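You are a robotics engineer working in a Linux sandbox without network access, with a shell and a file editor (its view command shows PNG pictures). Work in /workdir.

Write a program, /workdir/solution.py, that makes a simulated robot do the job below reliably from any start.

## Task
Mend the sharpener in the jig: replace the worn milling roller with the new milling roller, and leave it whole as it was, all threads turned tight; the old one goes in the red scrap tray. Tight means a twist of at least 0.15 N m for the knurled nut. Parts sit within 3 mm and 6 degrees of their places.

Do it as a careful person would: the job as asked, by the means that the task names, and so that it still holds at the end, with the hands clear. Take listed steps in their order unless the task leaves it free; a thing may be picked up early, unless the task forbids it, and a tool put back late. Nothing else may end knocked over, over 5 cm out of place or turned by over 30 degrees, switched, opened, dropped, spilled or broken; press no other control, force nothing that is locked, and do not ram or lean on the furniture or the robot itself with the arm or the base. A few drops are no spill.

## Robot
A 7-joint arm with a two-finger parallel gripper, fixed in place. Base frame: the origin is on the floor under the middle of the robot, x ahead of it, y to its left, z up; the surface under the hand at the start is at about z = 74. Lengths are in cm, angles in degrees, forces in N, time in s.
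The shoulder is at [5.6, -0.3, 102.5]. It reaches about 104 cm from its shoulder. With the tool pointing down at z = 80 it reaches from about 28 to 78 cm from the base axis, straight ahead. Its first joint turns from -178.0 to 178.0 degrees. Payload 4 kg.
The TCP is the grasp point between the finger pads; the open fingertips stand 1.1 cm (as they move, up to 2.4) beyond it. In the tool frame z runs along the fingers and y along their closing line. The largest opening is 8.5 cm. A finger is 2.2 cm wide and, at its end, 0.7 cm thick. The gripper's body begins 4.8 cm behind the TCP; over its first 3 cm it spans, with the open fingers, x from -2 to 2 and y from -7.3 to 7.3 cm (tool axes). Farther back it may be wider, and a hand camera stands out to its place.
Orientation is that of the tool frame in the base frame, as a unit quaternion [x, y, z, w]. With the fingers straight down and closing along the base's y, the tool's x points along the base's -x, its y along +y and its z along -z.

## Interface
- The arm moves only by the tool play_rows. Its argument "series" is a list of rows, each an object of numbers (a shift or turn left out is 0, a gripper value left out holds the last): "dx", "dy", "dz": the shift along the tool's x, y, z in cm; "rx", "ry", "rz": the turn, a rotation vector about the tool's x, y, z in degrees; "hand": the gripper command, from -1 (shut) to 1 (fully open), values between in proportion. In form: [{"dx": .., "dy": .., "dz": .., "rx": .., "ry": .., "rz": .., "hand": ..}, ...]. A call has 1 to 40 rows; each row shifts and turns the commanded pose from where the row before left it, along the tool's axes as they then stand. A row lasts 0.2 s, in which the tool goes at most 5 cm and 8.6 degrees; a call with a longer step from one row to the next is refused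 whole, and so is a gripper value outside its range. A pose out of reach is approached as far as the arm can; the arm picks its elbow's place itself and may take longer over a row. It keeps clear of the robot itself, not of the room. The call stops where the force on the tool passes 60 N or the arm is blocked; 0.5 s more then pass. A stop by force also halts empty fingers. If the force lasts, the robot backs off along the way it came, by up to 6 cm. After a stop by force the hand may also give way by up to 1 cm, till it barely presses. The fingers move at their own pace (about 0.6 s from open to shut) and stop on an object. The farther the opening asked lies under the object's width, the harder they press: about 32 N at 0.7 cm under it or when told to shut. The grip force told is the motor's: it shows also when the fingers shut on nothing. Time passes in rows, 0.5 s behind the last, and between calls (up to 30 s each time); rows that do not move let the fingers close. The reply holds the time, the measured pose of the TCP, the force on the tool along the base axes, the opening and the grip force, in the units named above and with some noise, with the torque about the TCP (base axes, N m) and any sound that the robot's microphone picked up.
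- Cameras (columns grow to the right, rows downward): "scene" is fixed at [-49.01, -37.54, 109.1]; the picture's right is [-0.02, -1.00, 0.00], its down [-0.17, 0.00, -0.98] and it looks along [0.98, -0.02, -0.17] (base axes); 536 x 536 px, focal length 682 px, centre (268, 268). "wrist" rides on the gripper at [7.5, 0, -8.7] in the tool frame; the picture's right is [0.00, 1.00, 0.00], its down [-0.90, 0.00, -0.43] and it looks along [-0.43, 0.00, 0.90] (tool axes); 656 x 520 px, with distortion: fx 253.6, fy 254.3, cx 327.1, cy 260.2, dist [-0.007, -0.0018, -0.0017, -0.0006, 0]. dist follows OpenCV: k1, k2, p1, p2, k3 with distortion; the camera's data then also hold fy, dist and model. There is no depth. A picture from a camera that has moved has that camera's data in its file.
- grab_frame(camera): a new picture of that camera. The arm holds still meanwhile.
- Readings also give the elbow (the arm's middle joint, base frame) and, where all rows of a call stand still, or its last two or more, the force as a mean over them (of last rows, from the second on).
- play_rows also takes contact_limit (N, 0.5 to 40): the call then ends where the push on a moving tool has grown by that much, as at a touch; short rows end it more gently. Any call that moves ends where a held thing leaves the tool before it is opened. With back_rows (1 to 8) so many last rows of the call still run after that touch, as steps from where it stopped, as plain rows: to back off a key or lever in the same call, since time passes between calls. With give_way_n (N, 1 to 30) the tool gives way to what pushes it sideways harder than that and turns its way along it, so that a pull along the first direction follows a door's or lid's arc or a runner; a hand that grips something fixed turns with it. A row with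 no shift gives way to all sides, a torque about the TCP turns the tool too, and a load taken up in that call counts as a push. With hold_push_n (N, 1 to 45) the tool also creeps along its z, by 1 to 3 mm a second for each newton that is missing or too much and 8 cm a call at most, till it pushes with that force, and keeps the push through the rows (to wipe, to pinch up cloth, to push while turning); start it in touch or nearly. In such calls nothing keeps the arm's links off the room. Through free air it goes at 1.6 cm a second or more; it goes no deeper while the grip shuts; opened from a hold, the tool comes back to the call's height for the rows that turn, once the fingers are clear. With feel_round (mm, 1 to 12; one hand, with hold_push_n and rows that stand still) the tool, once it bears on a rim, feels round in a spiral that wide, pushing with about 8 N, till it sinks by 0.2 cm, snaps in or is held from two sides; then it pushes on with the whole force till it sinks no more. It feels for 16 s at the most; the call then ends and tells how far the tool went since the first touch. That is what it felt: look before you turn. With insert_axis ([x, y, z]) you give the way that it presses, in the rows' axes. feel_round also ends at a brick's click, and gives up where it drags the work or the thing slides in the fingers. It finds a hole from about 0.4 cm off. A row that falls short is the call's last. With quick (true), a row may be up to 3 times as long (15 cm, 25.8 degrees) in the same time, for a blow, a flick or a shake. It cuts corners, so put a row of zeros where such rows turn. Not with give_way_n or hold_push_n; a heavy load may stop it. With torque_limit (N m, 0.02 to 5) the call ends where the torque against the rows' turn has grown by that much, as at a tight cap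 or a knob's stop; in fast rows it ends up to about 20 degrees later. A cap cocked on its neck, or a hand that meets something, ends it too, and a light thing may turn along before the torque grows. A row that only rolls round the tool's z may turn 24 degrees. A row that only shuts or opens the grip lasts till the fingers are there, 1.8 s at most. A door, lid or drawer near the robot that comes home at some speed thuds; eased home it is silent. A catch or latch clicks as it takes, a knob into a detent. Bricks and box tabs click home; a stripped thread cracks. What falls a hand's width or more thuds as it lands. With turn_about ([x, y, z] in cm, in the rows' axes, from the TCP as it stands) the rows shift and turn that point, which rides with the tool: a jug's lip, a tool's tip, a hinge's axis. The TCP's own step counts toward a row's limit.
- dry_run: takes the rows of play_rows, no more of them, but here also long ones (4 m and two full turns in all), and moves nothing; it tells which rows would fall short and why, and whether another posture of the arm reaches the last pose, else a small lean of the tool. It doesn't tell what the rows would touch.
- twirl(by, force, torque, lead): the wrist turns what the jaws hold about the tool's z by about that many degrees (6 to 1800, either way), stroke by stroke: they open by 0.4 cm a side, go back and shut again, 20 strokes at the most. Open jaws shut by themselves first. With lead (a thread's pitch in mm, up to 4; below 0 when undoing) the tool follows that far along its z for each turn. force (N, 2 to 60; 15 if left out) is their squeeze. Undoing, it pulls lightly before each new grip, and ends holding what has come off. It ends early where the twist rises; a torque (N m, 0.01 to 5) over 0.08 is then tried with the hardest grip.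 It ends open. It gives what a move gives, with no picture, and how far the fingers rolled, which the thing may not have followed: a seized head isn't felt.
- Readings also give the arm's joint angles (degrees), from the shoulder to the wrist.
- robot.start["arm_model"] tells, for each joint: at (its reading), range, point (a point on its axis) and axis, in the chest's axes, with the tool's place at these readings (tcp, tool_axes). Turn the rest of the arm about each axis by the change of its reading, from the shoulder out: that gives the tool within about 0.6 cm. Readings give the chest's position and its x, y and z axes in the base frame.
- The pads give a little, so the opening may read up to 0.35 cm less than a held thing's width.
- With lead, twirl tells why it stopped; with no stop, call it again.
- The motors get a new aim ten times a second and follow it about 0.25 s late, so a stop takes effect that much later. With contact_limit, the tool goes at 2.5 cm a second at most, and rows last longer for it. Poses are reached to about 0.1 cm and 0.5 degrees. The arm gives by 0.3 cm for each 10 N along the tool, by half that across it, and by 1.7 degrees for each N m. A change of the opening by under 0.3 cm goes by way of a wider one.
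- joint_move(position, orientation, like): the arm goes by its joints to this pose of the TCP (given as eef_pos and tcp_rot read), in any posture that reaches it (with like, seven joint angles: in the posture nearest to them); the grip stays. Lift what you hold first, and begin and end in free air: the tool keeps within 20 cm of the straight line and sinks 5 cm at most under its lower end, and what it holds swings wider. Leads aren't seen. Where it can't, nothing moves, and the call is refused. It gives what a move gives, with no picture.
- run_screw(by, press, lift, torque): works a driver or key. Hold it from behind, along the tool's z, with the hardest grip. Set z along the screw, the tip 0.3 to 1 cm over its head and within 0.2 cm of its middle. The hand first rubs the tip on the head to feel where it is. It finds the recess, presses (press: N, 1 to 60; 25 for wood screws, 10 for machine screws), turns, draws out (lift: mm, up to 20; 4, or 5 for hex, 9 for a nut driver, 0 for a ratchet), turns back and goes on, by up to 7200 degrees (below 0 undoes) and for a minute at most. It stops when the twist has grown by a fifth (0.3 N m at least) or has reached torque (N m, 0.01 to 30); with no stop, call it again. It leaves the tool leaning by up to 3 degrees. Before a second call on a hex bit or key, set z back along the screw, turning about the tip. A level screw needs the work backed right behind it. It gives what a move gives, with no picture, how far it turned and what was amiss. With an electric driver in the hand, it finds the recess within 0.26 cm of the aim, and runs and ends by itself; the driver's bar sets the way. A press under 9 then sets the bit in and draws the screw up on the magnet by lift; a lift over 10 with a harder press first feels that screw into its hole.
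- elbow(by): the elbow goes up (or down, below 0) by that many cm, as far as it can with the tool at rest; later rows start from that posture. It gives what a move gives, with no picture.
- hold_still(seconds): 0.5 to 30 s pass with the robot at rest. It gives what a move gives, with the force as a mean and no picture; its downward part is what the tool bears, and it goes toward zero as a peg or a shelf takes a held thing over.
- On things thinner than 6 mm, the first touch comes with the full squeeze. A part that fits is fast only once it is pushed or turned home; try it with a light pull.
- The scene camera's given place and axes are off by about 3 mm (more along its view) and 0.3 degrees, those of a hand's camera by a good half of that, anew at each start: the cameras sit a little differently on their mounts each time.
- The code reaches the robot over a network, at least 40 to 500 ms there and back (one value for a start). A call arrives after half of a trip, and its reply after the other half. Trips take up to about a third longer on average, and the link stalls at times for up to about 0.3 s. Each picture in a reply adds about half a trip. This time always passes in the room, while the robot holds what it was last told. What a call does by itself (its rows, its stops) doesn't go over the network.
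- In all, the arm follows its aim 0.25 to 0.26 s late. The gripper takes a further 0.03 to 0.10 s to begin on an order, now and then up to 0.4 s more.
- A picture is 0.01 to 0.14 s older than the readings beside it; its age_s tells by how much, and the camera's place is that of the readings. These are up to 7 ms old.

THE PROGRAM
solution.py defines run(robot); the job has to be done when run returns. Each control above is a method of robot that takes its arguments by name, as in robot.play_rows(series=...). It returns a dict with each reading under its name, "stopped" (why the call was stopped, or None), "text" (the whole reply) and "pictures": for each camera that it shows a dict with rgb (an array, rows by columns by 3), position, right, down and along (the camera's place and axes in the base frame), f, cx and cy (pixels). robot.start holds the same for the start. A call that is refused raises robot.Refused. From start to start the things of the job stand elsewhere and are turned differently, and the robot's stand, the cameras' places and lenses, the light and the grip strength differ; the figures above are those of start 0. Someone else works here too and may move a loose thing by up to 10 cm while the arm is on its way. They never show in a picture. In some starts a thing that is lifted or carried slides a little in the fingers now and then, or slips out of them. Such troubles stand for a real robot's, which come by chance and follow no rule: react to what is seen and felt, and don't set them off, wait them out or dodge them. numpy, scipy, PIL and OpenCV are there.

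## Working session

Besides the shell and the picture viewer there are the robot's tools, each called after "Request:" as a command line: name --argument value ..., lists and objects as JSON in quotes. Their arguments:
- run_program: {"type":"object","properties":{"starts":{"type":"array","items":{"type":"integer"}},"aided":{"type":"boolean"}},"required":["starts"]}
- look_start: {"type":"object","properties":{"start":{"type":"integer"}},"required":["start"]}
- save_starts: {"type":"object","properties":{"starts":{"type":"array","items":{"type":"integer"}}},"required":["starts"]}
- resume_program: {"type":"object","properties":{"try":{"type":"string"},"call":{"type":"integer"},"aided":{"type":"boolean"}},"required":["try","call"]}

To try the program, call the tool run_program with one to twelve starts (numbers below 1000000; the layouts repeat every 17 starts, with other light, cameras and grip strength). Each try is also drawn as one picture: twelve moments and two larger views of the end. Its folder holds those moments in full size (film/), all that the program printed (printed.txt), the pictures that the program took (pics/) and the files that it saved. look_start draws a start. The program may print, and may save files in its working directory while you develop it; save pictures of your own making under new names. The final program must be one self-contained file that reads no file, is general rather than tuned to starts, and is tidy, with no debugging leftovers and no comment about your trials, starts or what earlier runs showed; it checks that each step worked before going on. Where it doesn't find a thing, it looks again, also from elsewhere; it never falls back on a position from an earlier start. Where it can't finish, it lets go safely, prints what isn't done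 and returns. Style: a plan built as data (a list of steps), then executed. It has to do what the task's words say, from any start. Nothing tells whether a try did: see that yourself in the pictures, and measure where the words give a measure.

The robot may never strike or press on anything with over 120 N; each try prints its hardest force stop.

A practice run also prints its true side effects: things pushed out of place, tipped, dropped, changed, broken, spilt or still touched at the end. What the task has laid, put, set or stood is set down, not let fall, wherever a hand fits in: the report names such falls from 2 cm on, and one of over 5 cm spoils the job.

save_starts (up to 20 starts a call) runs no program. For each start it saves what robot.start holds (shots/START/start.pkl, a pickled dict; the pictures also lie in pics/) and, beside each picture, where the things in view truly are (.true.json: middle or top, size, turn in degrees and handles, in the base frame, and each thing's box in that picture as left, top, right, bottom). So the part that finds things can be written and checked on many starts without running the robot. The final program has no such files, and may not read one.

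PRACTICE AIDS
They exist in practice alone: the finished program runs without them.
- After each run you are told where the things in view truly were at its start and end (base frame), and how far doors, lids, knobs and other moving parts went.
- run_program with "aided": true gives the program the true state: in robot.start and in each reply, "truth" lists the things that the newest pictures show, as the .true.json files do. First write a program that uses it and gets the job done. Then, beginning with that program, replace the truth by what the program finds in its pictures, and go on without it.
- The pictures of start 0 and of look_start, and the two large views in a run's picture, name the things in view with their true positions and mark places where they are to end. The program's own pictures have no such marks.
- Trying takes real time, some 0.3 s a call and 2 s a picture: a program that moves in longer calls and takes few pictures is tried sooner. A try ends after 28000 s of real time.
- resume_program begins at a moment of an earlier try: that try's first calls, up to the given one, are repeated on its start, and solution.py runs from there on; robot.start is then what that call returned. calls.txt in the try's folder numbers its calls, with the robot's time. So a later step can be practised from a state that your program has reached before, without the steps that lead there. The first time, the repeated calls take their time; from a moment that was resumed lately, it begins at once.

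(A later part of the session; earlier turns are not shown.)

```bash
cd /workdir; cat src/40_arm.py src/50_bench.py
```

```text
# ---------------------------------------------------------------------------------------------
# The arm
# ---------------------------------------------------------------------------------------------

DOWN = turn(x=180)
ROW_KEYS = ("dx", "dy", "dz", "rx", "ry", "rz")
ROW_TURN, ROW_ROLL, CALL_ROWS = 8.0, 24.0, 40
FAST, STEADY, CAREFUL, SLOW = 4.0, 1.0, 0.4, 0.12     # cm for each row
TOUCH, BUMP = 3.0, 7.0                                # N
YIELD = 0.05                                          # cm for each N
MOST_TWIST = 160
SQUEEZE = 1.0


def split(tool):
    """A tool's orientation as a lean from straight down (a rotation vector) and a yaw."""
    lean = unit(np.cross(-UP, tool[:3, 2])) * (180 - tilt_of(tool))
    return lean, yaw_of(turn(*-lean) @ tool)


def rows_along(poses):
    steps = [inverse(here) @ there for here, there in zip(poses, poses[1:])]
    return [dict(zip(ROW_KEYS, map(float, [*step[:3, 3], *rotation_of(step)]))) for step in steps]


class Arm:
    """The robot's arm, moved by poses. Its aim is the commanded pose, from which rows go on."""

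    def __init__(self, robot):
        self.robot, self.reading = robot, robot.start
        self.aim = self.pose
        self.load = None
        self.mount = inverse(self.pose) @ camera_pose(robot.start["pictures"]["wrist"])
        self.correction = np.eye(4)
        joints = robot.start["arm_model"]["point"] @ np.array(robot.start["chest axes"]) + robot.start["chest position"]
        self.base, self.shoulder, elbow, wrist = joints[[0, 1, 3, 5]]
        self.hand_length = np.linalg.norm(wrist - self.pose[:3, 3])
        self.upper_arm, self.forearm = np.linalg.norm(elbow - self.shoulder), np.linalg.norm(wrist - elbow)

    @property
    def pose(self):
        pose = shift(*self.reading["eef_pos"])
        pose[:3, :3] = Rotation.from_quat(self.reading["tcp_rot"]).as_matrix()
        return pose

    @property
    def opening(self):
        return self.reading["width"]

    @property
    def side(self):
        """To which side the tool is twisted: 1 or -1."""
        return np.copysign(1, self.twist(self.aim))

    def wrist(self, tool):
        return tool[:3, 3] - self.hand_length * tool[:3, 2]

    def bearing(self, point):
        return heading(point - self.base)

    def twist(self, tool):
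        """How far the camera's side of the tool is turned from facing outward."""
        return wrap(split(tool)[1] - self.bearing(self.wrist(tool)))

    def reaches(self, tool):
        """Whether the arm gets to a pose with its elbow up and its wrist bent down, well within its limits."""
        out = self.wrist(tool) - self.shoulder
        far = np.linalg.norm(out)
        if not 0.44 < far / (self.upper_arm + self.forearm) < 0.985:
            return False
        dip = np.arccos((self.forearm ** 2 + far ** 2 - self.upper_arm ** 2) / (2 * self.forearm * far)) - np.arcsin(out[2] / far)
        hand = (turn(y=-np.degrees(dip)) @ turn(z=-heading(out)) @ tool)[:3, :3]
        roll = np.degrees(np.arctan2(hand[0, 1], hand[0, 0]))
        return hand[2, 2] < -0.15 and hand[0, 2] > -0.3 and max(abs(roll), abs(self.twist(tool))) < MOST_TWIST

    def can_pass(self, *goals):
        """Whether the joints allow the way through these poses, as a dry run tells."""
        poses = [self.aim]
        for goal in goals:
            poses += self.path(poses[-1], goal, FAST)[::-3][::-1]
        return "would fall short" not in self.robot.dry_run(series=rows_along(poses)[:CALL_ROWS])

    def strain(self, tool):
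        """A cost that prefers the tool upright, with wrist and camera on the robot's side."""
        outward = unit((tool[:3, 3] - self.base) * [1, 1, 0])
        return ((180 - tilt_of(tool)) ** 2 / 30 + 60 * max(0, -tool[:3, 2] @ outward)
                + abs(abs(self.twist(tool)) - 135) / 30)

    def path(self, start, goal, step):
        """Poses along the straight way to a goal, turning the way round that the wrist allows."""
        (lean, yaw), (final_lean, final_yaw) = split(start), split(goal)
        swing = wrap(final_yaw - yaw)
        if abs(swing) > 10:
            swing = self.twist(goal) - self.twist(start)
            swing += wrap(self.bearing(self.wrist(goal)) - self.bearing(self.wrist(start)))
        way = goal[:3, 3] - start[:3, 3]
        turning = abs(swing) + np.linalg.norm(final_lean - lean)
        count = 1 + int(max(np.linalg.norm(way) / step, turning / ROW_TURN))
        return [placed(turn(*lean + share * (final_lean - lean)) @ turn(z=yaw + share * swing) @ DOWN,
                       start[:3, 3] + share * way) for share in np.linspace(0, 1, count + 1)]

    def play(self, rows, **limits):
        """Play rows; tells whether one of the limits ended them."""
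        for first in range(0, len(rows), CALL_ROWS):
            self.reading = self.robot.play_rows(series=rows[first:first + CALL_ROWS], **limits)
            if self.reading["stopped"]:
                self.aim = self.pose
                break
        stopped = self.reading["stopped"] or ""
        if self.load and ("left the tool" in stopped or self.opening < self.load - 0.65 * SQUEEZE):
            self.load = None
            raise Trouble("the part slipped out of the fingers")
        if stopped and not limits:
            raise Trouble(f"the arm was stopped: {stopped}")
        return bool(stopped)

    def follow(self, poses, **limits):
        self.aim = poses[-1]
        stopped = self.play(rows_along(poses), **limits)
        if not within(self.pose, self.aim, 1.2, 6):
            self.aim = self.pose
            raise Trouble("the arm fell short of its way")
        return stopped

    def move(self, goal, step=FAST):
        self.follow(self.path(self.aim, goal, step))

    def feel(self, goal, step, force):
        """Go toward a pose till the push on the tool grows by a force; tells whether it did."""
        poses = self.path(self.aim, goal, step)
        touched = self.follow(poses, contact_limit=force)
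        if touched:
            way = unit(goal[:3, 3] - poses[0][:3, 3])
            nearest = min(poses, key=lambda pose: np.linalg.norm(pose[:3, 3] - self.pose[:3, 3]))
            self.aim = shift(*way * (way @ (self.pose - nearest)[:3, 3])) @ nearest
        return touched

    def pause(self, then=()):
        """Go on through some poses and stand still; gives the mean force on the tool."""
        poses = [self.aim, *then]
        self.follow(poses + poses[-1:] * 3)
        return np.array(self.reading["mean force"])

    def settle(self, goal, tolerance=0.06):
        """Get to a pose in free air, taking up what the arm falls short of its aim."""
        for _ in range(4):
            if within(self.pose, goal, tolerance, 6 * tolerance):
                return
            lag = inverse(self.aim) @ self.pose
            self.aim = self.aim @ nudge(0.6 * np.r_[lag[:3, 3], rotation_of(lag)])
            self.move(goal, CAREFUL)

    def push(self, goal, step, force):
        """Go to a pose, on through brief knocks, unless a lasting force stands against it; tells whether one does."""
        free, way, reached = self.pause(), unit((goal - self.aim)[:3, 3]), -np.inf
        while way @ (goal - self.aim)[:3, 3] > 0 and self.feel(goal, step, force):
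            felt = self.pause([shift(*force * YIELD * way) @ self.aim]) - free
            before, reached = reached, way @ self.pose[:3, 3]
            if -felt @ way > 0.6 * force or np.linalg.norm(felt) > force + BUMP or reached < before + 0.03:
                return True
        return (free - self.pause()) @ way > 0.6 * force

    def wiggle(self, point, size=0.16):
        """Rub what the tool holds round and twist it to and fro about the plumb line through a point."""
        phase = np.linspace(0, 8 * np.pi, 37)
        steps = np.c_[np.cos(phase), np.sin(phase), np.zeros((len(phase), 3)), 8 * np.sin(1.6 * phase)]
        steps *= size * np.sqrt(np.abs(np.sin(phase / 8)))[:, None]
        self.pause([pivoted(raised(self.aim, -0.1), shift(*point), step) for step in steps])

    def roll(self, angle, lead=0.0, step=ROW_ROLL, **limits):
        """Turn the upright tool anticlockwise as seen from above, rising by the lead for each turn."""
        angles = np.linspace(0, angle, 2 + int(abs(angle) / step - 1e-6))
        return self.follow([self.aim @ shift(z=-lead * at / 360) @ turn(z=-at) for at in angles], **limits)

    def open(self, opening):
        self.load = None
        self.play([{"hand": float(np.clip(2 * opening / FULL_OPENING - 1, -1, 1))}])

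    def close_on(self, width):
        self.open(width - SQUEEZE)
        if abs(self.opening - width + 0.1) > 0.45:
            raise Trouble("the fingers didn't close on the part")

    def look(self):
        picture = self.robot.grab_frame(camera="wrist")["pictures"]["wrist"]
        return View(picture, self.mount, self.correction, self.opening)


# ---------------------------------------------------------------------------------------------
# The bench: where things are
# ---------------------------------------------------------------------------------------------

NOMINAL_TABLE = 74.0
TRAVEL_HEIGHT, OVERVIEW_HEIGHT = 20.0, 32.0
CARRY_HEIGHT, CLEARANCE = 3.2, 1.2
CELL, CELLS = 0.4, 300
DEEPEST_VANTAGE, DEEPEST_PART = 8.0, 13.0     # behind the jig's middle
SURE, TRUST, GUESSES = 0.72, 0.15, 20
RESTING, OVERLAP = 0.7, 0.45
FREE_SPREAD = (0.4, 0.4, 0.4, 8, 8, 8)
LEVEL_SPREAD = (0.3, 0.3, 1e-3, 1e-3, 1e-3, 3)


class Bench:
    """The things on the table, and the ways of finding them."""

    def __init__(self, robot):
        self.arm = Arm(robot)
        self.table = NOMINAL_TABLE
        self.jig, self.body = Thing("jig", JIG_KIND), Thing("body", BODY_KIND, np.eye(4))
        self.tray, self.holder = Thing("scrap tray", TRAY_KIND), Thing("roller holder", HOLDER_KIND)
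        self.things = {thing.name: thing for thing in (
            self.jig, self.body, self.tray, self.holder,
            Thing("first nut", NUT_KIND, NUT_HOMES[0], (26, -8)), Thing("second nut", NUT_KIND, NUT_HOMES[1], (26, -2)),
            Thing("top", TOP_KIND, TOP_HOME, (16, -10)), Thing("ring gear", RING_KIND, RING_HOME, (16, 0)),
            Thing("worn roller", WORN_KIND), Thing("new roller", NEW_KIND))}
        self.held = self.hold = self.overview = self.views = None

    def others(self, *things):
        """The placed shapes of all known things but these."""
        if self.held:
            self.held.pose = self.arm.pose @ self.hold
        return [(thing.shape, thing.pose) for thing in self.things.values()
                if thing.pose is not None and thing not in things]

    def mount(self, part):
        part.pose, part.mounted = self.body.pose @ part.home, True

    def above(self, tool):
        """The tool raised into the free air over all things."""
        return raised(tool, max(self.table + TRAVEL_HEIGHT - tool[2, 3], 0))

    def travel(self, goal):
        """Bring the empty hand to a pose by way of the free air, and feel the way down."""
        for tool in (self.arm.aim, goal):
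            above = self.above(tool)
            if not np.allclose(above, self.arm.aim, atol=0.02):
                self.arm.move(above)
        if above[2, 3] > goal[2, 3] + 0.05 and self.arm.feel(goal, CAREFUL, BUMP):
            raise Trouble("something is in the way")

    def lifts(self, tools):
        """How far each tool pose must be raised for the hand and its load to pass over all things."""
        def cells(points):
            return tuple(np.clip((points - self.jig.middle)[:, :2] / CELL + CELLS / 2, 0, CELLS - 1).astype(int).T)

        relief = np.full((CELLS, CELLS), self.table + CARRY_HEIGHT)
        points = np.vstack([apply(pose, shape.skin) for shape, pose in self.others(self.held)])
        np.maximum.at(relief, cells(points), points[:, 2] + CLEARANCE)
        relief = ndimage.maximum_filter(relief, 1 + 2 * round(CLEARANCE / CELL))
        skin = np.vstack([WRIST.skin, fingers(self.arm.opening).skin, apply(self.hold, self.held.shape.skin)])
        return np.array([np.max(relief[cells(points)] - points[:, 2]) for points in (apply(tool, skin) for tool in tools)])

    def carry(self, goal):
        """Bring the held part to a pose, slowly and no higher than it must go, so that a slip does little harm."""
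        arm = self.arm
        tools = arm.path(arm.aim, goal, STEADY)
        heights = np.array([tool[2, 3] for tool in tools]) + self.lifts(tools)
        heights[[0, -1]] = np.maximum(heights[[0, -1]], [arm.aim[2, 3], goal[2, 3]])
        heights = ndimage.maximum_filter1d(heights, 3)
        heights = np.minimum(np.maximum.accumulate(heights), np.maximum.accumulate(heights[::-1])[::-1])
        poses = [arm.aim]
        for tool in [raised(tool, height - tool[2, 3]) for tool, height in zip(tools, heights)] + [goal]:
            poses += arm.path(poses[-1], tool, 2 * STEADY)[1:]
        if arm.follow(poses, contact_limit=BUMP):
            raise Trouble(f"something is in the way of the {self.held.name}")

    def vantage(self, point, twist, height, back=3.0):
        """The upright tool at a height over the table with a point in view, drawn in to where it is safe."""
        home = placed(np.eye(4), self.arm.base) @ turn(z=self.arm.bearing(point)) @ shift(x=50)
        for share in np.linspace(0, 1, 21):
            spot = np.r_[(point + share * (home[:3, 3] - point))[:2], self.table + height]
            if self.jig.pose is not None:
                spot = spot - self.jig.pose[:3, 1] * max(apply(inverse(self.jig.pose), spot)[1] - DEEPEST_VANTAGE, 0)
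            tool = shift(*spot) @ turn(z=self.arm.bearing(spot) + twist) @ DOWN @ shift(x=-back)
            if self.arm.reaches(tool):
                return tool
        raise Trouble("there is no place to look from")

    def look_from(self, tool):
        self.travel(tool)
        return self.arm.look()

    def look_at(self, point):
        """Two views of a point, from either side."""
        twists = (70 * self.arm.side, -70 * self.arm.side)
        self.views = [self.look_from(self.vantage(point, twist, TRAVEL_HEIGHT)) for twist in twists]
        return self.views

    def look_over(self, point):
        """A wide view round a point."""
        return self.look_from(self.vantage(point, 145 * self.arm.side, OVERVIEW_HEIGHT, back=0))

    def examine(self, views, mount_spread=FIXED):
        """Fit the jig, and the body with all that is mounted on it, to the views."""
        teams = [[self.jig], [thing for thing in self.things.values() if thing.mounted]]
        groups = [Group([(thing.shape, thing.pose) for thing in team], team[0].pose, LEVEL_SPREAD) for team in teams]
        motions, correction = fit(views, groups, self.others(*teams[0], *teams[1]), mount_spread=mount_spread)
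        for team, motion in zip(teams, motions):
            for thing in team:
                thing.pose = motion @ thing.pose
        self.arm.correction = self.arm.correction @ correction
        if apart(self.jig.pose, self.body.pose) > 0.5:
            raise Trouble("the sharpener doesn't sit in its jig")

    def floors(self, pose):
        """The heights of the level surfaces on which a thing at this pose may stand, and how far off it may seem."""
        yield self.table, RESTING
        for base, reach, height in ((self.holder, 2.5, HOLDER_SEAT), (self.tray, 5.0, TRAY_FLOOR), (self.body, 2.0, CARRIER)):
            if base.pose is not None and apart(base.pose, pose) < reach:
                yield base.pose[2, 3] + height, RESTING / 2

    def refine(self, thing, views, pose, others):
        """A thing's pose as fitted to the views; if it about rests on a level surface, then exactly so."""
        def fit_about_middle(start, spread, reaches):
            return fitted(views, shape, start, shift(*apply(start, shape.middle)), spread, others, reaches)

        shape, reaches = thing.shape, REACHES
        if shape is ROLLER and tilt_of(pose) > 45:
            pose, reaches = lying_roller(views, pose), REACHES[-1:] * 2
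        pose = fit_about_middle(pose, FREE_SPREAD if thing.kind.grip and len(views) > 1 else LEVEL_SPREAD, reaches)
        tip, middle = min(np.array(thing.kind.rests) - tilt_of(pose), key=abs), apply(pose, shape.middle)
        for floor, leeway in self.floors(pose):
            rest = resting(shape, turn(*tip * unit(np.cross(UP, pose[:3, 2]))) @ pose, np.r_[middle[:2], floor])
            if np.radians(abs(tip)) * shape.radius < 0.3 and np.linalg.norm(apply(rest, shape.middle) - middle) < leeway:
                return fit_about_middle(rest, LEVEL_SPREAD, reaches[-2:])
        sunk = self.table - bottom(shape, pose)
        return fit_about_middle(raised(pose, sunk), LEVEL_SPREAD, reaches[-2:]) if sunk > 0 else pose

    def credible(self, thing, views, pose, others):
        """Whether a thing at this pose has its colour, rests on something, and is neither its twin nor a part inside another."""
        warmth, lightness = tone(views, thing.shape, pose, others)
        middle, core = apply(pose, thing.shape.middle), apply(pose, thing.shape.core)
        depth = -np.min([shape.distance(apply(inverse(at), core)) for shape, at in others if thing.kind.grip], 0, initial=0)
        return (thing.kind.warmth[0] < warmth < thing.kind.warmth[1]
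                and thing.kind.lightness[0] < lightness < thing.kind.lightness[1]
                and all(np.linalg.norm(middle - apply(at, shape.middle)) > 1 for shape, at in others if shape is thing.shape)
                and np.mean(depth > 0.1) < 0.2 and np.max(depth) < OVERLAP
                and (bottom(thing.shape, pose) < self.table + RESTING or gap_between(thing.shape, pose, others) < RESTING))

    def rate(self, thing, views, guesses):
        """Refine guesses at a thing's pose; gives (support, pose) for the credible ones, the best first."""
        others = self.others(thing)
        poses = [self.refine(thing, views, guess, others) for guess in guesses]
        return best_first((support(views, thing.shape, pose, others), pose) for pose in poses
                          if self.credible(thing, views, pose, others))

    def recognise(self, thing, point, guesses=()):
        """Look for a thing near a point, at any height and tilt if need be; gives (support, pose) of the best find."""
        views, others, flat = self.look_at(point), self.others(thing), np.r_[point[:2], self.table]
        expected = (self.rate(thing, views, guesses) + [(0, None)])[0]
        if expected[0] > SURE:
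            return expected
        guesses = scan(views, thing.shape, orientations(thing.kind, thing.kind.rests), [flat],
                       grid(around(5, 0.33), around(5, 0.33), [0]), others)[:GUESSES if thing.kind.grip else 4]
        heights = [apply(pose, shape.skin)[:, 2].max() for shape, pose in others
                   if shape.distance(apply(inverse(pose), [flat + UP * z for z in range(16)])).min() < 1 + thing.shape.radius]
        if thing.kind.grip and heights:
            guesses += scan(views, thing.shape, orientations(thing.kind, (0, 15, 30)),
                            [flat + UP * z for z in np.arange(1.6, max(heights) - self.table + 2, 3.6)],
                            grid(around(2.4, 0.4), around(2.4, 0.4), around(1.2, 0.6)), others)[:GUESSES // 2]
        for score, pose in self.rate(thing, views, guesses):
            margin = 0 if expected[0] < thing.kind.proof else TRUST / 3 if apart(pose, expected[1]) < 2.5 else TRUST
            if score > expected[0] + margin:
                return score, pose
        return expected

    def leads(self, thing, point):
        """Points where a thing may be, with guesses at its pose, as wide views from all round a point suggest."""
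        outward, tried = turn(z=self.arm.bearing(point)), []
        for offset in ((0, 0, 0), (-14, 0, 0), (0, 20, 0), (0, -20, 0), (-14, 35, 0)):
            view, most = self.look_over(point + apply(outward, offset)), len(tried) + 2
            tiles = np.r_[view.tool[:2, 3], self.table] + grid(around(30, 12), around(30, 12), [0])
            guesses = scan([view], thing.shape, orientations(thing.kind, thing.kind.rests), tiles,
                           grid(around(6, 0.5), around(6, 0.5), [0]), self.others(thing))
            if thing.kind.grip:
                guesses = [guess for guess in guesses if (inverse(self.jig.pose) @ guess)[1, 3] < DEEPEST_PART]
            for score, guess in self.rate(thing, [view], guesses[:3 * GUESSES if thing.kind.grip else 10]):
                middle = apply(guess, thing.shape.middle)
                if score > 0.8 * thing.kind.proof and len(tried) < most and all(np.linalg.norm(middle - at) > 2 for at in tried):
                    tried.append(middle)
                    yield middle, [guess]
            if not any(offset) and thing.kind.grip:
                yield from ((base.middle, []) for base in (self.body, self.holder, self.tray))

    def search(self, thing, point, best=(0, None)):
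        """Follow leads till a thing shows clearly; failing that, take the best find."""
        for lead in self.leads(thing, point):
            best = best_first([best, self.recognise(thing, *lead)])[0]
            if best[0] > thing.kind.proof + TRUST:
                break
        if best[0] < thing.kind.proof:
            raise Trouble(f"the {thing.name} is nowhere to be seen")
        thing.seen_at(best[1])

    def locate(self, thing):
        """Look where a thing is now; if it has moved, look again at its new place."""
        for base in (self.holder, self.tray):
            if thing.kind.grip and apart(base.pose, thing.pose) < 3:
                before = base.pose
                self.locate(base)
                thing.pose = base.pose @ inverse(before) @ thing.pose
        if thing.mounted:
            return self.examine(self.look_at(self.body.middle))
        for _ in range(3):
            score, pose = self.recognise(thing, thing.middle, [thing.pose])
            if score >= thing.kind.proof and np.linalg.norm(apply(pose, thing.shape.middle) - thing.middle) < 2.5:
                return thing.seen_at(pose)
            if score > thing.kind.proof + TRUST:
                thing.seen_at(pose)
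            else:
                self.search(thing, thing.middle, (score, pose))
        raise Trouble(f"the views of the {thing.name} don't agree")
```

```bash
cd /workdir; cat src/55_handling.py src/60_steps.py
```

```text
# ---------------------------------------------------------------------------------------------
# Handling parts
# ---------------------------------------------------------------------------------------------

FINGER_ROOM = 1.5
HOVER = 1.5
SEATED, HOP, GIVE = 0.65, 0.6, 0.4
SPACING, PROBES = 2.5, 9
STEEPEST = 60
DRAG = 6.0


def grasp(part, lean=0, along=0):
    """The tool's pose in the frame of a part that it grips."""
    grip = part.kind.grip
    height = grip.height if abs(lean) <= 30 else grip.waist
    return shift(along, 0, height) @ turn(y=lean) @ DOWN @ shift(z=grip.bite - fingertip(grip.width))


def grasps(bench, part, pose, most_lean):
    """Tool poses that grip a part at a pose, the handiest first."""
    spins, rated = range(0, 360, 180 if part.kind.period or 25 < tilt_of(pose) < 155 else 30), []
    for spin, lean, along in product(spins, range(-180, 180, 15), part.kind.grip.shifts):
        tool = pose @ turn(z=spin) @ grasp(part, lean, along)
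        slant = 180 - tilt_of(tool)
        if slant <= most_lean + 1:
            cost = bench.arm.strain(tool) + lean ** 2 / 60 + 3 * abs(along)
            rated += [(-cost - 20 * lift, raised(tool, lift)) for lift in (0, 0.2, 0.4, 0.7)
                      if lift < 0.25 + np.sin(np.radians(slant))]
    return [tool for _, tool in best_first(rated)]


def hand_fits(bench, tool, openings, others, give=0.0):
    """Whether the arm gets to a pose from above, and the hand, at these openings, touches none of the others."""
    if not (bench.arm.reaches(tool) and bench.arm.reaches(bench.above(tool))):
        return False
    hand = [(fingers(opening), 0.04 - give) for opening in openings] + [(WRIST, 0.6 - give)]
    return (all(bottom(shape, tool) > bench.table + margin for shape, margin in hand)
            and all(gap_between(shape, tool, others) > margin for shape, margin in hand))


def has_room(bench, tool, part, give=0.0):
    """Whether the hand fits round a part, both shut on it and open."""
    width = part.kind.grip.width
    return hand_fits(bench, tool, (width, width + FINGER_ROOM), bench.others(part), give)


def placing(bench, part, hold, goals, most_lean=STEEPEST + 15, give=0.0):
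    """The handiest tool pose that brings a part, held so, to the first goal that allows it; or None."""
    arm, twist = bench.arm, bench.arm.twist(part.pose @ inverse(hold))
    for goal in goals:
        tools = [goal @ turn(z=spin) @ inverse(hold) for spin in range(0, 360, 360 if part.kind.period else 15)]
        for tool in sorted(tools, key=lambda tool: arm.strain(tool) + abs(arm.twist(tool) - twist) / 60):
            if 180 - tilt_of(tool) <= most_lean + 1 and has_room(bench, tool, part, give):
                return tool
    return None


def plan_grasp(bench, part, pose, goals, most_lean=STEEPEST):
    """A tool pose that grips a part at a pose so that it can be brought to one of the goals; or None."""
    for tool in grasps(bench, part, pose, most_lean) if goals else []:
        if (has_room(bench, tool, part) and placing(bench, part, inverse(tool) @ pose, goals, most_lean) is not None
                and bench.arm.can_pass(bench.above(tool), tool)):
            return tool
    return None


def beside_jig(bench, aside, ahead):
    """A point of the table, so far to the side away from the tray and so far ahead of the jig."""
    side = -np.sign(apply(inverse(bench.jig.pose), bench.tray.middle)[0])
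    return apply(bench.jig.pose, [side * aside, ahead, 0])


def survey_table(bench):
    """Take the wide view from which free spots are chosen."""
    bench.overview = bench.look_over(beside_jig(bench, 16, -7))


def free_spots(bench, part, tilt=0):
    """Poses for a part on bare table within reach, the nearest to its stand first; a tilted one lies about crosswise."""
    jig, view, others = bench.jig.pose, bench.overview, bench.others(part)
    wish = beside_jig(bench, *part.stand)
    points = apply(jig, grid(around(30, 2), range(-18, 3, 2), [0]))
    table = 1 + np.bincount(view.plain_areas(points))[1:].argmax()
    half = np.ptp(part.shape.skin, axis=0)[:2] / 2 + 1.2 if tilt == 0 else [part.shape.radius + 1.2] * 2
    patch = apply(placed(jig, 0), grid(around(half[0], 0.3), around(half[1], 0.3), [0]))
    taken, spots = [], []
    for point in sorted(points, key=lambda at: np.linalg.norm(at - wish)):
        facing = turn(z=bench.arm.bearing(point))
        if (len(taken) < 4 and all(np.linalg.norm(point - other) > 4.5 for other in taken)
                and bench.arm.reaches(bench.above(placed(facing @ DOWN, point)))
                and np.all(view.plain_areas(point + patch) == table) and view.shows(point + patch, others).all()):
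            turns = [facing @ turn(z=bearing) @ turn(y=tilt) for bearing in (90, -90, 60, -60)] if tilt else [jig]
            poses = [resting(part.shape, orientation, point) for orientation in turns]
            poses = [pose for pose in poses if gap_between(part.shape, pose, others) > SPACING]
            taken, spots = taken + [point] * bool(poses), spots + poses
    return [spot @ turn(z=spin) for spot in spots for spin in ((0, 180) if part.kind.period else (0,))]


def take_hold(bench, part, hold):
    part.mounted = False
    bench.held, bench.hold, bench.arm.load = part, hold, part.kind.grip.width


def draw_clear(bench):
    """Draw the held part off whatever it sits on or over; tells whether it came."""
    pose = bench.arm.aim @ bench.hold
    axis = pose[:3, 2] if tilt_of(pose) < 30 else UP
    return not bench.arm.push(shift(*axis * max(bench.lifts([bench.arm.aim])[0], HOP)) @ bench.arm.aim, CAREFUL, BUMP)


def pick(bench, part, tool):
    """Grip a part as planned, after a last look at it, and draw it clear."""
    arm, width = bench.arm, part.kind.grip.width
    hold = inverse(tool) @ part.pose
    bench.travel(bench.above(tool))
    arm.open(width + FINGER_ROOM)
    bench.travel(raised(tool, 2 * HOVER))
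    arm.settle(raised(tool, 2 * HOVER), 0.15)
    if not part.mounted:
        view = arm.look()
        rated = bench.rate(part, [*bench.views, view], [part.pose])
        if not rated or support([view], part.shape, rated[0][1], bench.others(part)) < 0.7 * part.kind.proof:
            raise Trouble(f"the {part.name} is no longer where it was")
        part.pose, planned = rated[0][1], tool
        tool = part.pose @ inverse(hold)
        if not within(tool, planned, HOVER, 30):
            raise Trouble(f"the {part.name} lies otherwise than it seemed")
    if arm.feel(tool, CAREFUL, BUMP):
        raise Trouble(f"the fingers don't get round the {part.name}")
    arm.settle(tool, 0.08)
    arm.close_on(width)
    error = inverse(arm.pose) @ tool
    take_hold(bench, part, shift(error[0, 3], 0, error[2, 3]) @ turn(y=rotation_of(error)[1]) @ hold)
    if not draw_clear(bench):
        arm.move(tool, CAREFUL)
        let_go(bench)
        raise Trouble(f"the {part.name} is stuck")


def check_grip(bench, view):
    """See how the held part sits between the pads: it may have tipped or slid."""
    part, grip = bench.held, bench.held.kind.grip
    others, pose = bench.others(part), view.tool @ bench.hold
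    pads = view.tool @ shift(z=fingertip(grip.width) - grip.bite)
    slips = [(0.05, np.zeros(6), (0.05, 0.03, 0.05, 0.1, 0.5, 0.1))]
    slips += [(0, (0, 0, 0, 0, tip, 0), (0.05, 0.03, 0.05, 0.1, 4, 0.1)) for tip in (-12, -8, -4, 4, 8, 12)]
    slips += [(0, (0, 0, slide, 0, 0, 0), (0.05, 0.03, 0.3, 0.1, 0.5, 0.1)) for slide in (-0.5, -0.25, 0.25, 0.5, 0.75)]
    rated = []
    for bonus, slip, spread in slips:
        guess = fitted([view], part.shape, pivoted(pose, pads, slip), pads, spread, others, reaches=(3, 2, 1.5))
        rated.append((bonus + support([view], part.shape, guess, others), guess))
    bench.hold = inverse(view.tool) @ best_first(rated)[0][1]


def probes(count):
    """Level offsets in a widening spiral."""
    return (0.17 * np.sqrt(k) * np.array([np.cos(2.4 * k), np.sin(2.4 * k), 0]) for k in range(count))


def lower(bench, tool):
    """Lower the held part till something bears it; gives how far the tool then is above its goal."""
    if not bench.arm.push(raised(tool, -SEATED), SLOW, TOUCH):
        raise Trouble(f"nothing bears the {bench.held.name} where it should")
    return bench.arm.pose[2, 3] - tool[2, 3]


def seat(bench, tool, slack):
    """Lower the held part till it is home; where it catches, wiggle it, and then try beside the spot."""
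    arm, lowest, centre, offsets = bench.arm, np.inf, tool, probes(PROBES)
    while (offset := next(offsets, None)) is not None:
        target = shift(*offset) @ centre
        if arm.feel(raised(target, arm.aim[2, 3] - tool[2, 3]), SLOW, TOUCH):
            continue
        before, height = np.inf, lower(bench, target)
        while slack / 5 < height < before - 0.2:
            arm.wiggle((arm.aim @ bench.hold)[:3, 3])
            before, height = height, lower(bench, target)
        if height <= slack:
            return
        if height < lowest - 0.4:
            lowest, centre, offsets = height, target, islice(probes(PROBES), 1, None)
        arm.move(raised(arm.aim, HOP), SLOW)
    raise Trouble(f"the {bench.held.name} doesn't go down to its place")


def let_go(bench):
    """Open the fingers a little and draw them up."""
    arm = bench.arm
    if bench.held:
        bench.held.pose, bench.held = arm.pose @ bench.hold, None
    arm.open(arm.opening + FINGER_ROOM)
    arm.move(raised(arm.aim, 2 * HOVER), CAREFUL)


def put(bench, goals, entry=0.0):
    """Set the held part down at the first goal that suits; entry is the height of what it slides over."""
    arm, part = bench.arm, bench.held
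    for _ in range(3):
        tool = placing(bench, part, bench.hold, goals, give=GIVE)
        if tool is None:
            break
        goal = tool @ bench.hold
        bench.carry(raised(tool, entry + HOVER))
        check_grip(bench, arm.look())
        tool = goal @ inverse(bench.hold)
        if has_room(bench, tool, part, GIVE):
            arm.settle(raised(tool, entry + SEATED))
            if entry:
                seat(bench, tool, min(SEATED, 0.55 * entry))
            elif lower(bench, tool) > SEATED:
                raise Trouble(f"something is under the {part.name}")
            return let_go(bench)
    raise Trouble(f"the {part.name} can't be set down as it is held")


def drags(bench, part):
    """Ways to drag a part clear of the other things and toward its stand, with poses of the shut hand behind it."""
    others, wish, floor = bench.others(part), beside_jig(bench, *part.stand), bottom(part.shape, part.pose)
    least, facing, rated = min(gap_between(part.shape, part.pose, others), 0.3) - 0.15, bench.arm.bearing(part.middle), []
    for angle in range(0, 360, 30) if floor < bench.table + 1 else []:
        way = turn(z=angle)[:3, 0]
        gaps = [gap_between(part.shape, shift(*far * way) @ part.pose, others) for far in np.linspace(1, DRAG, 6)]
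        if min(gaps) > least:
            rated.append((min(gaps[-1], 3) - 0.5 * np.linalg.norm(part.middle + DRAG * way - wish), way))
    for (_, way), lean, behind, twist in product(best_first(rated), (0, 15, 30), np.arange(0, part.shape.radius + 2.5, 0.5),
                                                 (135, -135, 90, -90, 45, -45)):
        tool = turn(z=facing) @ turn(y=-lean) @ turn(z=twist) @ DOWN @ shift(z=-fingertip(0))
        tool = shift(*(part.middle - behind * way)[:2], floor + 0.3 - bottom(fingers(0), tool)) @ tool
        yield tool, shift(*(DRAG + 1) * way) @ tool


def drag(bench, part):
    """Drag a part that can't be gripped a little way into the open."""
    for start, end in drags(bench, part):
        if hand_fits(bench, start, [0], bench.others(), -0.2) and hand_fits(bench, end, [0], bench.others(part)):
            bench.travel(bench.above(start))
            bench.arm.open(0)
            bench.travel(start)
            bench.arm.feel(end, CAREFUL, BUMP)
            part.pose = shift(*(bench.arm.pose - start)[:2, 3] * DRAG / (DRAG + 1)) @ part.pose
            bench.arm.move(shift(*0.5 * unit((start - end)[:3, 3])) @ bench.arm.aim, CAREFUL)
            return let_go(bench)
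    raise Trouble(f"the {part.name} can't be got at where it lies")


def stands_up(bench, part, pose):
    """Whether a part that lay at a pose could be stood up on the spot."""
    upright = resting(part.shape, turn(z=heading(pose[:3, 2])), np.r_[apply(pose, part.shape.middle)[:2], bench.table])
    return plan_grasp(bench, part, pose, [upright]) is not None


def set_aside(bench, part):
    """Move a part that was just seen to a free spot: upright, or else so that it can be stood up from there."""
    for tilt in np.arange(0, tilt_of(part.pose) + 45, 90):
        goals = free_spots(bench, part, tilt)
        if tilt == 90:
            goals = list(islice((goal for goal in goals if stands_up(bench, part, goal)), 4))
        tool = plan_grasp(bench, part, part.pose, goals)
        if tool is not None:
            pick(bench, part, tool)
            return put(bench, goals)
    drag(bench, part)


def fetch(bench, part, goals):
    """Pick up a part that was just seen, in a grip that suits the goals; if need be, stand it up first."""
    for _ in range(4):
        tool = plan_grasp(bench, part, part.pose, goals, STEEPEST / 2)
        if tool is not None:
            return pick(bench, part, tool)
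        set_aside(bench, part)
        bench.locate(part)
    raise Trouble(f"there is no fit grip on the {part.name}")


def clear_hand(bench):
    """Leave the hand empty and in free air, setting down what it holds."""
    if bench.held and bench.arm.load:
        if not draw_clear(bench):
            return let_go(bench)
        put(bench, [spot for tilt in (0, 90, tilt_of(DOWN @ bench.hold)) for spot in free_spots(bench, bench.held, tilt)])
    elif bench.held or bench.arm.aim[2, 3] < bench.table + TRAVEL_HEIGHT - 1:
        let_go(bench)
    bench.travel(bench.above(bench.arm.aim))


# ---------------------------------------------------------------------------------------------
# The steps
# ---------------------------------------------------------------------------------------------

STROKE, MOST_STROKES = 288, 14
NUT_OPENING, PAD_GIVE = 3.4, 0.05
SNUG, TIGHT, TIGHT_ENOUGH = 0.1, 0.3, 0.24     # N m
ATTEMPTS = 6


def is_at(part, goal, distance=0.35, angle=8):
    error = inverse(goal) @ likest(part.kind, part.pose, goal)
    return (np.linalg.norm(apply(error, part.shape.middle) - part.shape.middle) < distance and tilt_of(error) < angle
            and (not part.kind.period or abs(yaw_of(error)) < angle))


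def on_stud(bench, nut):
    return is_at(nut, raised(bench.body.pose @ nut.home, THREAD_LENGTH / 2), THREAD_LENGTH / 2 + 0.25, 12)


def in_tray(bench, part):
    points = apply(inverse(bench.tray.pose) @ part.pose, part.shape.skin)
    return np.all(np.abs(points[:, :2]) < TRAY_INSIDE) and points[:, 2].min() < TRAY_FLOOR + 0.5


def calibrate(bench, point, pose):
    """From views all round the sharpener, learn how the camera sits on the hand; gives the sharpener's pose or None."""
    side = bench.arm.side
    views = [bench.look_from(bench.vantage(point, side * twist, TRAVEL_HEIGHT + extra))
             for twist, extra in ((140, 0), (70, 6), (0, 0), (-70, 6), (-140, 0))]
    for offset in grid((0, -0.4, 0.4), (0, -0.4, 0.4), [0]):
        for view in views:
            view.camera = camera_pose(view.picture) @ shift(*offset)
        (motion,), correction = fit(views, [Group([(SHARPENER, pose)], pose, LEVEL_SPREAD)], [], (12, 9, *REACHES), MOUNT_SPREAD)
        if support(views, SHARPENER, motion @ pose, []) > SHARPENER_KIND.proof:
            bench.arm.correction, bench.views = shift(*offset) @ correction, views
            return motion @ pose
    return None


def find_sharpener(bench):
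    """Find the sharpener near the red tray; its frame has y pointing away from the robot."""
    for thing in bench.things.values():
        thing.pose = None
    spot = red_spot(bench.arm.robot.grab_frame(camera="scene")["pictures"]["scene"], bench.table)
    for point, (guess,) in bench.leads(Thing("sharpener", SHARPENER_KIND), bench.arm.pose[:3, 3] if spot is None else spot):
        pose = calibrate(bench, point, guess)
        if pose is not None:
            bench.jig.pose = bench.body.pose = pose @ turn(z=0 if pose[:3, 1] @ (point - bench.arm.base) > 0 else 180)
            return
    raise Trouble("the sharpener is nowhere to be seen")


def feel_height(bench):
    """Touch the boss of the sharpener's top, and so learn how high everything stands."""
    arm, opening = bench.arm, 1.0
    boss = bench.things["top"].pose @ shift(z=BOSS_TOP + fingertip(opening))
    tool = min((boss @ turn(z=spin) @ DOWN for spin in (0, 180)), key=arm.strain)
    bench.travel(bench.above(tool))
    arm.open(opening)
    bench.travel(raised(tool, HOVER))
    if not arm.push(raised(tool, -HOVER), SLOW, TOUCH):
        raise Trouble("the fingertips didn't meet the sharpener's top")
    rise = arm.pose[2, 3] + PAD_GIVE - tool[2, 3]
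    bench.table += rise
    for thing in bench.things.values():
        thing.pose = None if thing.pose is None else raised(thing.pose, rise)
    arm.move(raised(tool, 2 * HOVER), CAREFUL)
    arm.open(FULL_OPENING)


def survey(bench):
    """Find out just where the sharpener and its parts are."""
    find_sharpener(bench)
    for thing in bench.things.values():
        if thing.home is not None:
            bench.mount(thing)
    bench.examine(bench.views, MOUNT_SPREAD)
    feel_height(bench)
    for _ in range(2):
        bench.examine(bench.views, MOUNT_SPREAD)


def find_stock(bench):
    """Find the tray, and the holder with the new roller on it."""
    for thing in (bench.tray, bench.holder):
        bench.search(thing, bench.body.middle)
    bench.things["new roller"].pose = raised(bench.holder.pose, HOLDER_SEAT)


def at_nut(bench, nut, twist):
    """The tool's pose, at a twist, round a nut that is home."""
    home = (bench.body.pose @ nut.home)[:3, 3]
    return placed(turn(z=bench.arm.bearing(home) + twist), home) @ grasp(nut)


def reach_nut(bench, nut, twist):
    """Bring the open fingers down round a nut on its stud."""
    tool = at_nut(bench, nut, twist)
    bench.travel(bench.above(tool))
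    bench.arm.open(NUT_OPENING + 0.6)
    bench.arm.settle(raised(tool, 2 * HOVER), 0.15)
    if bench.arm.feel(tool, CAREFUL, BUMP):
        raise Trouble(f"the fingers don't get round the {nut.name}")


def grip_nut(bench, nut, twist):
    """Let go of a nut on its stud, turn the fingers round it to a twist, and grip it anew."""
    arm = bench.arm
    arm.open(NUT_OPENING)
    arm.roll(twist - arm.twist(arm.aim))
    arm.settle(at_nut(bench, nut, twist), 0.14)
    arm.close_on(nut.kind.grip.width)


def unscrew(bench, nut):
    """Turn a nut till it comes off at a light pull; ends holding it."""
    arm = bench.arm
    reach_nut(bench, nut, -STROKE / 2)
    left = bench.body.pose[2, 3] + nut.home[2, 3] + THREAD_LENGTH - nut.pose[2, 3]
    for _ in range(MOST_STROKES):
        grip_nut(bench, nut, -STROKE / 2)
        arm.roll(STROKE, PITCH)
        left -= STROKE / 360 * PITCH
        level = arm.aim
        if left < 0 and not arm.push(raised(level, HOVER), SLOW, TOUCH):
            return take_hold(bench, nut, inverse(grasp(nut)) @ shift(z=THREAD_LENGTH - PITCH))
        if left < 0:
            arm.move(level, SLOW)
    raise Trouble(f"the {nut.name} doesn't come off")


def tighten(bench, nut):
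    """Turn a nut on bit by bit, feeling the twist; gives the highest twist that it bore twice."""
    twists = [0.0]
    grip_nut(bench, nut, STROKE / 2)
    for _ in range(30):
        bench.arm.roll(-5, step=2.5)
        twists = sorted(twists + [bench.arm.reading["torque"][2]])
        if twists[-2] > TIGHT:
            break
    return twists[-2]


def take_off(bench, name):
    """Take a part off the sharpener and leave it standing on the table."""
    part = bench.things[name]
    survey_table(bench)
    for _ in range(4):
        bench.locate(part)
        if tilt_of(part.pose) < 3 and abs(part.pose[2, 3] - bench.table) < 0.3:
            return
        if part.kind is NUT_KIND and on_stud(bench, part):
            unscrew(bench, part)
            put(bench, free_spots(bench, part))
        else:
            set_aside(bench, part)
    raise Trouble(f"the {name} doesn't stay on the table")


def find_roller(bench):
    """See on which side of the open body the worn roller stands: the new one belongs there."""
    worn, views = bench.things["worn roller"], bench.look_at(bench.body.middle)
    bench.examine(views)
    rated = bench.rate(worn, views, [bench.body.pose @ home for home in ROLLER_HOMES])
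    if not rated or rated[0][0] < worn.kind.proof:
        raise Trouble("the worn roller doesn't show in the body")
    worn.home = bench.things["new roller"].home = min(ROLLER_HOMES, key=lambda home: apart(bench.body.pose @ home, rated[0][1]))
    bench.mount(worn)


def scrap(bench, name):
    """See to it that a part is in the tray."""
    part = bench.things[name]
    survey_table(bench)
    if apart(part.pose, bench.tray.pose) > 3:
        bench.locate(bench.tray)
    bench.locate(part)
    if in_tray(bench, part):
        return
    floor = raised(bench.tray.pose, TRAY_FLOOR)
    goals = [floor] + [resting(part.shape, floor @ turn(z=spin) @ turn(y=90), floor[:3, 3]) for spin in range(0, 360, 30)]
    fetch(bench, part, goals)
    put(bench, goals)
    bench.locate(part)
    if not in_tray(bench, part):
        raise Trouble(f"the {name} isn't in the tray")


def slide_on(bench, part, goal, entry):
    """Fetch a part and slide it down over the pin or studs whose tips are at a height on the body."""
    fetch(bench, part, [bench.body.pose @ goal])
    put(bench, [bench.body.pose @ goal], entry - goal[2, 3])
    bench.locate(part)


def put_on(bench, name, entry):
    """See to it that a part is home in the sharpener."""
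    part = bench.things[name]
    survey_table(bench)
    bench.locate(bench.body)
    bench.locate(part)
    if not is_at(part, bench.body.pose @ part.home):
        slide_on(bench, part, part.home, entry)
        if not is_at(part, bench.body.pose @ part.home):
            raise Trouble(f"the {name} isn't home")
    bench.mount(part)


def screw_on(bench, name):
    """Put a nut on its stud, run it down and turn it tight."""
    arm, nut = bench.arm, bench.things[name]
    survey_table(bench)
    bench.locate(bench.body)
    bench.locate(nut)
    if not on_stud(bench, nut):
        slide_on(bench, nut, raised(nut.home, THREAD_LENGTH), STUD_TOP)
        if not on_stud(bench, nut):
            raise Trouble(f"the {name} isn't on its stud")
    reach_nut(bench, nut, STROKE / 2)
    for _ in range(MOST_STROKES):
        grip_nut(bench, nut, STROKE / 2)
        if arm.roll(-STROKE, PITCH, torque_limit=SNUG) and tighten(bench, nut) > TIGHT_ENOUGH:
            break
    else:
        raise Trouble(f"the {name} doesn't get tight")
    let_go(bench)
    bench.locate(nut)
    if not is_at(nut, bench.body.pose @ nut.home):
        raise Trouble(f"the {name} is tight before it is home")
    bench.mount(nut)


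PLAN = [
    ("survey the sharpener", survey),
    ("find the tray and the new roller", find_stock),
    ("take off the first nut", take_off, "first nut"),
    ("take off the second nut", take_off, "second nut"),
    ("take off the top", take_off, "top"),
    ("take off the ring gear", take_off, "ring gear"),
    ("find the worn roller", find_roller),
    ("put the worn roller in the tray", scrap, "worn roller"),
    ("put in the new roller", put_on, "new roller", PIN_TOP),
    ("put on the ring gear", put_on, "ring gear", STUD_TOP),
    ("put on the top", put_on, "top", STUD_TOP),
    ("screw on the second nut", screw_on, "second nut"),
    ("screw on the first nut", screw_on, "first nut"),
    ("see that the worn roller is still in the tray", scrap, "worn roller"),
]


def perform(bench, label, action, *arguments):
    """Do a step, starting over with an empty hand where it goes wrong; tells whether it got done."""
    for _ in range(ATTEMPTS):
        try:
            clear_hand(bench)
            action(bench, *arguments)
            return True
        except (Trouble, bench.arm.robot.Refused) as trouble:
            print(f"{label}: {trouble}")
    return False


def run(robot):
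    bench = Bench(robot)
    left = list(PLAN)
    while left and perform(bench, *left[0]):
        left.pop(0)
    perform(bench, "clear the hand", clear_hand)
    print("Not done: " + "; ".join(step[0] for step in left) if left else "The sharpener is mended.")
```

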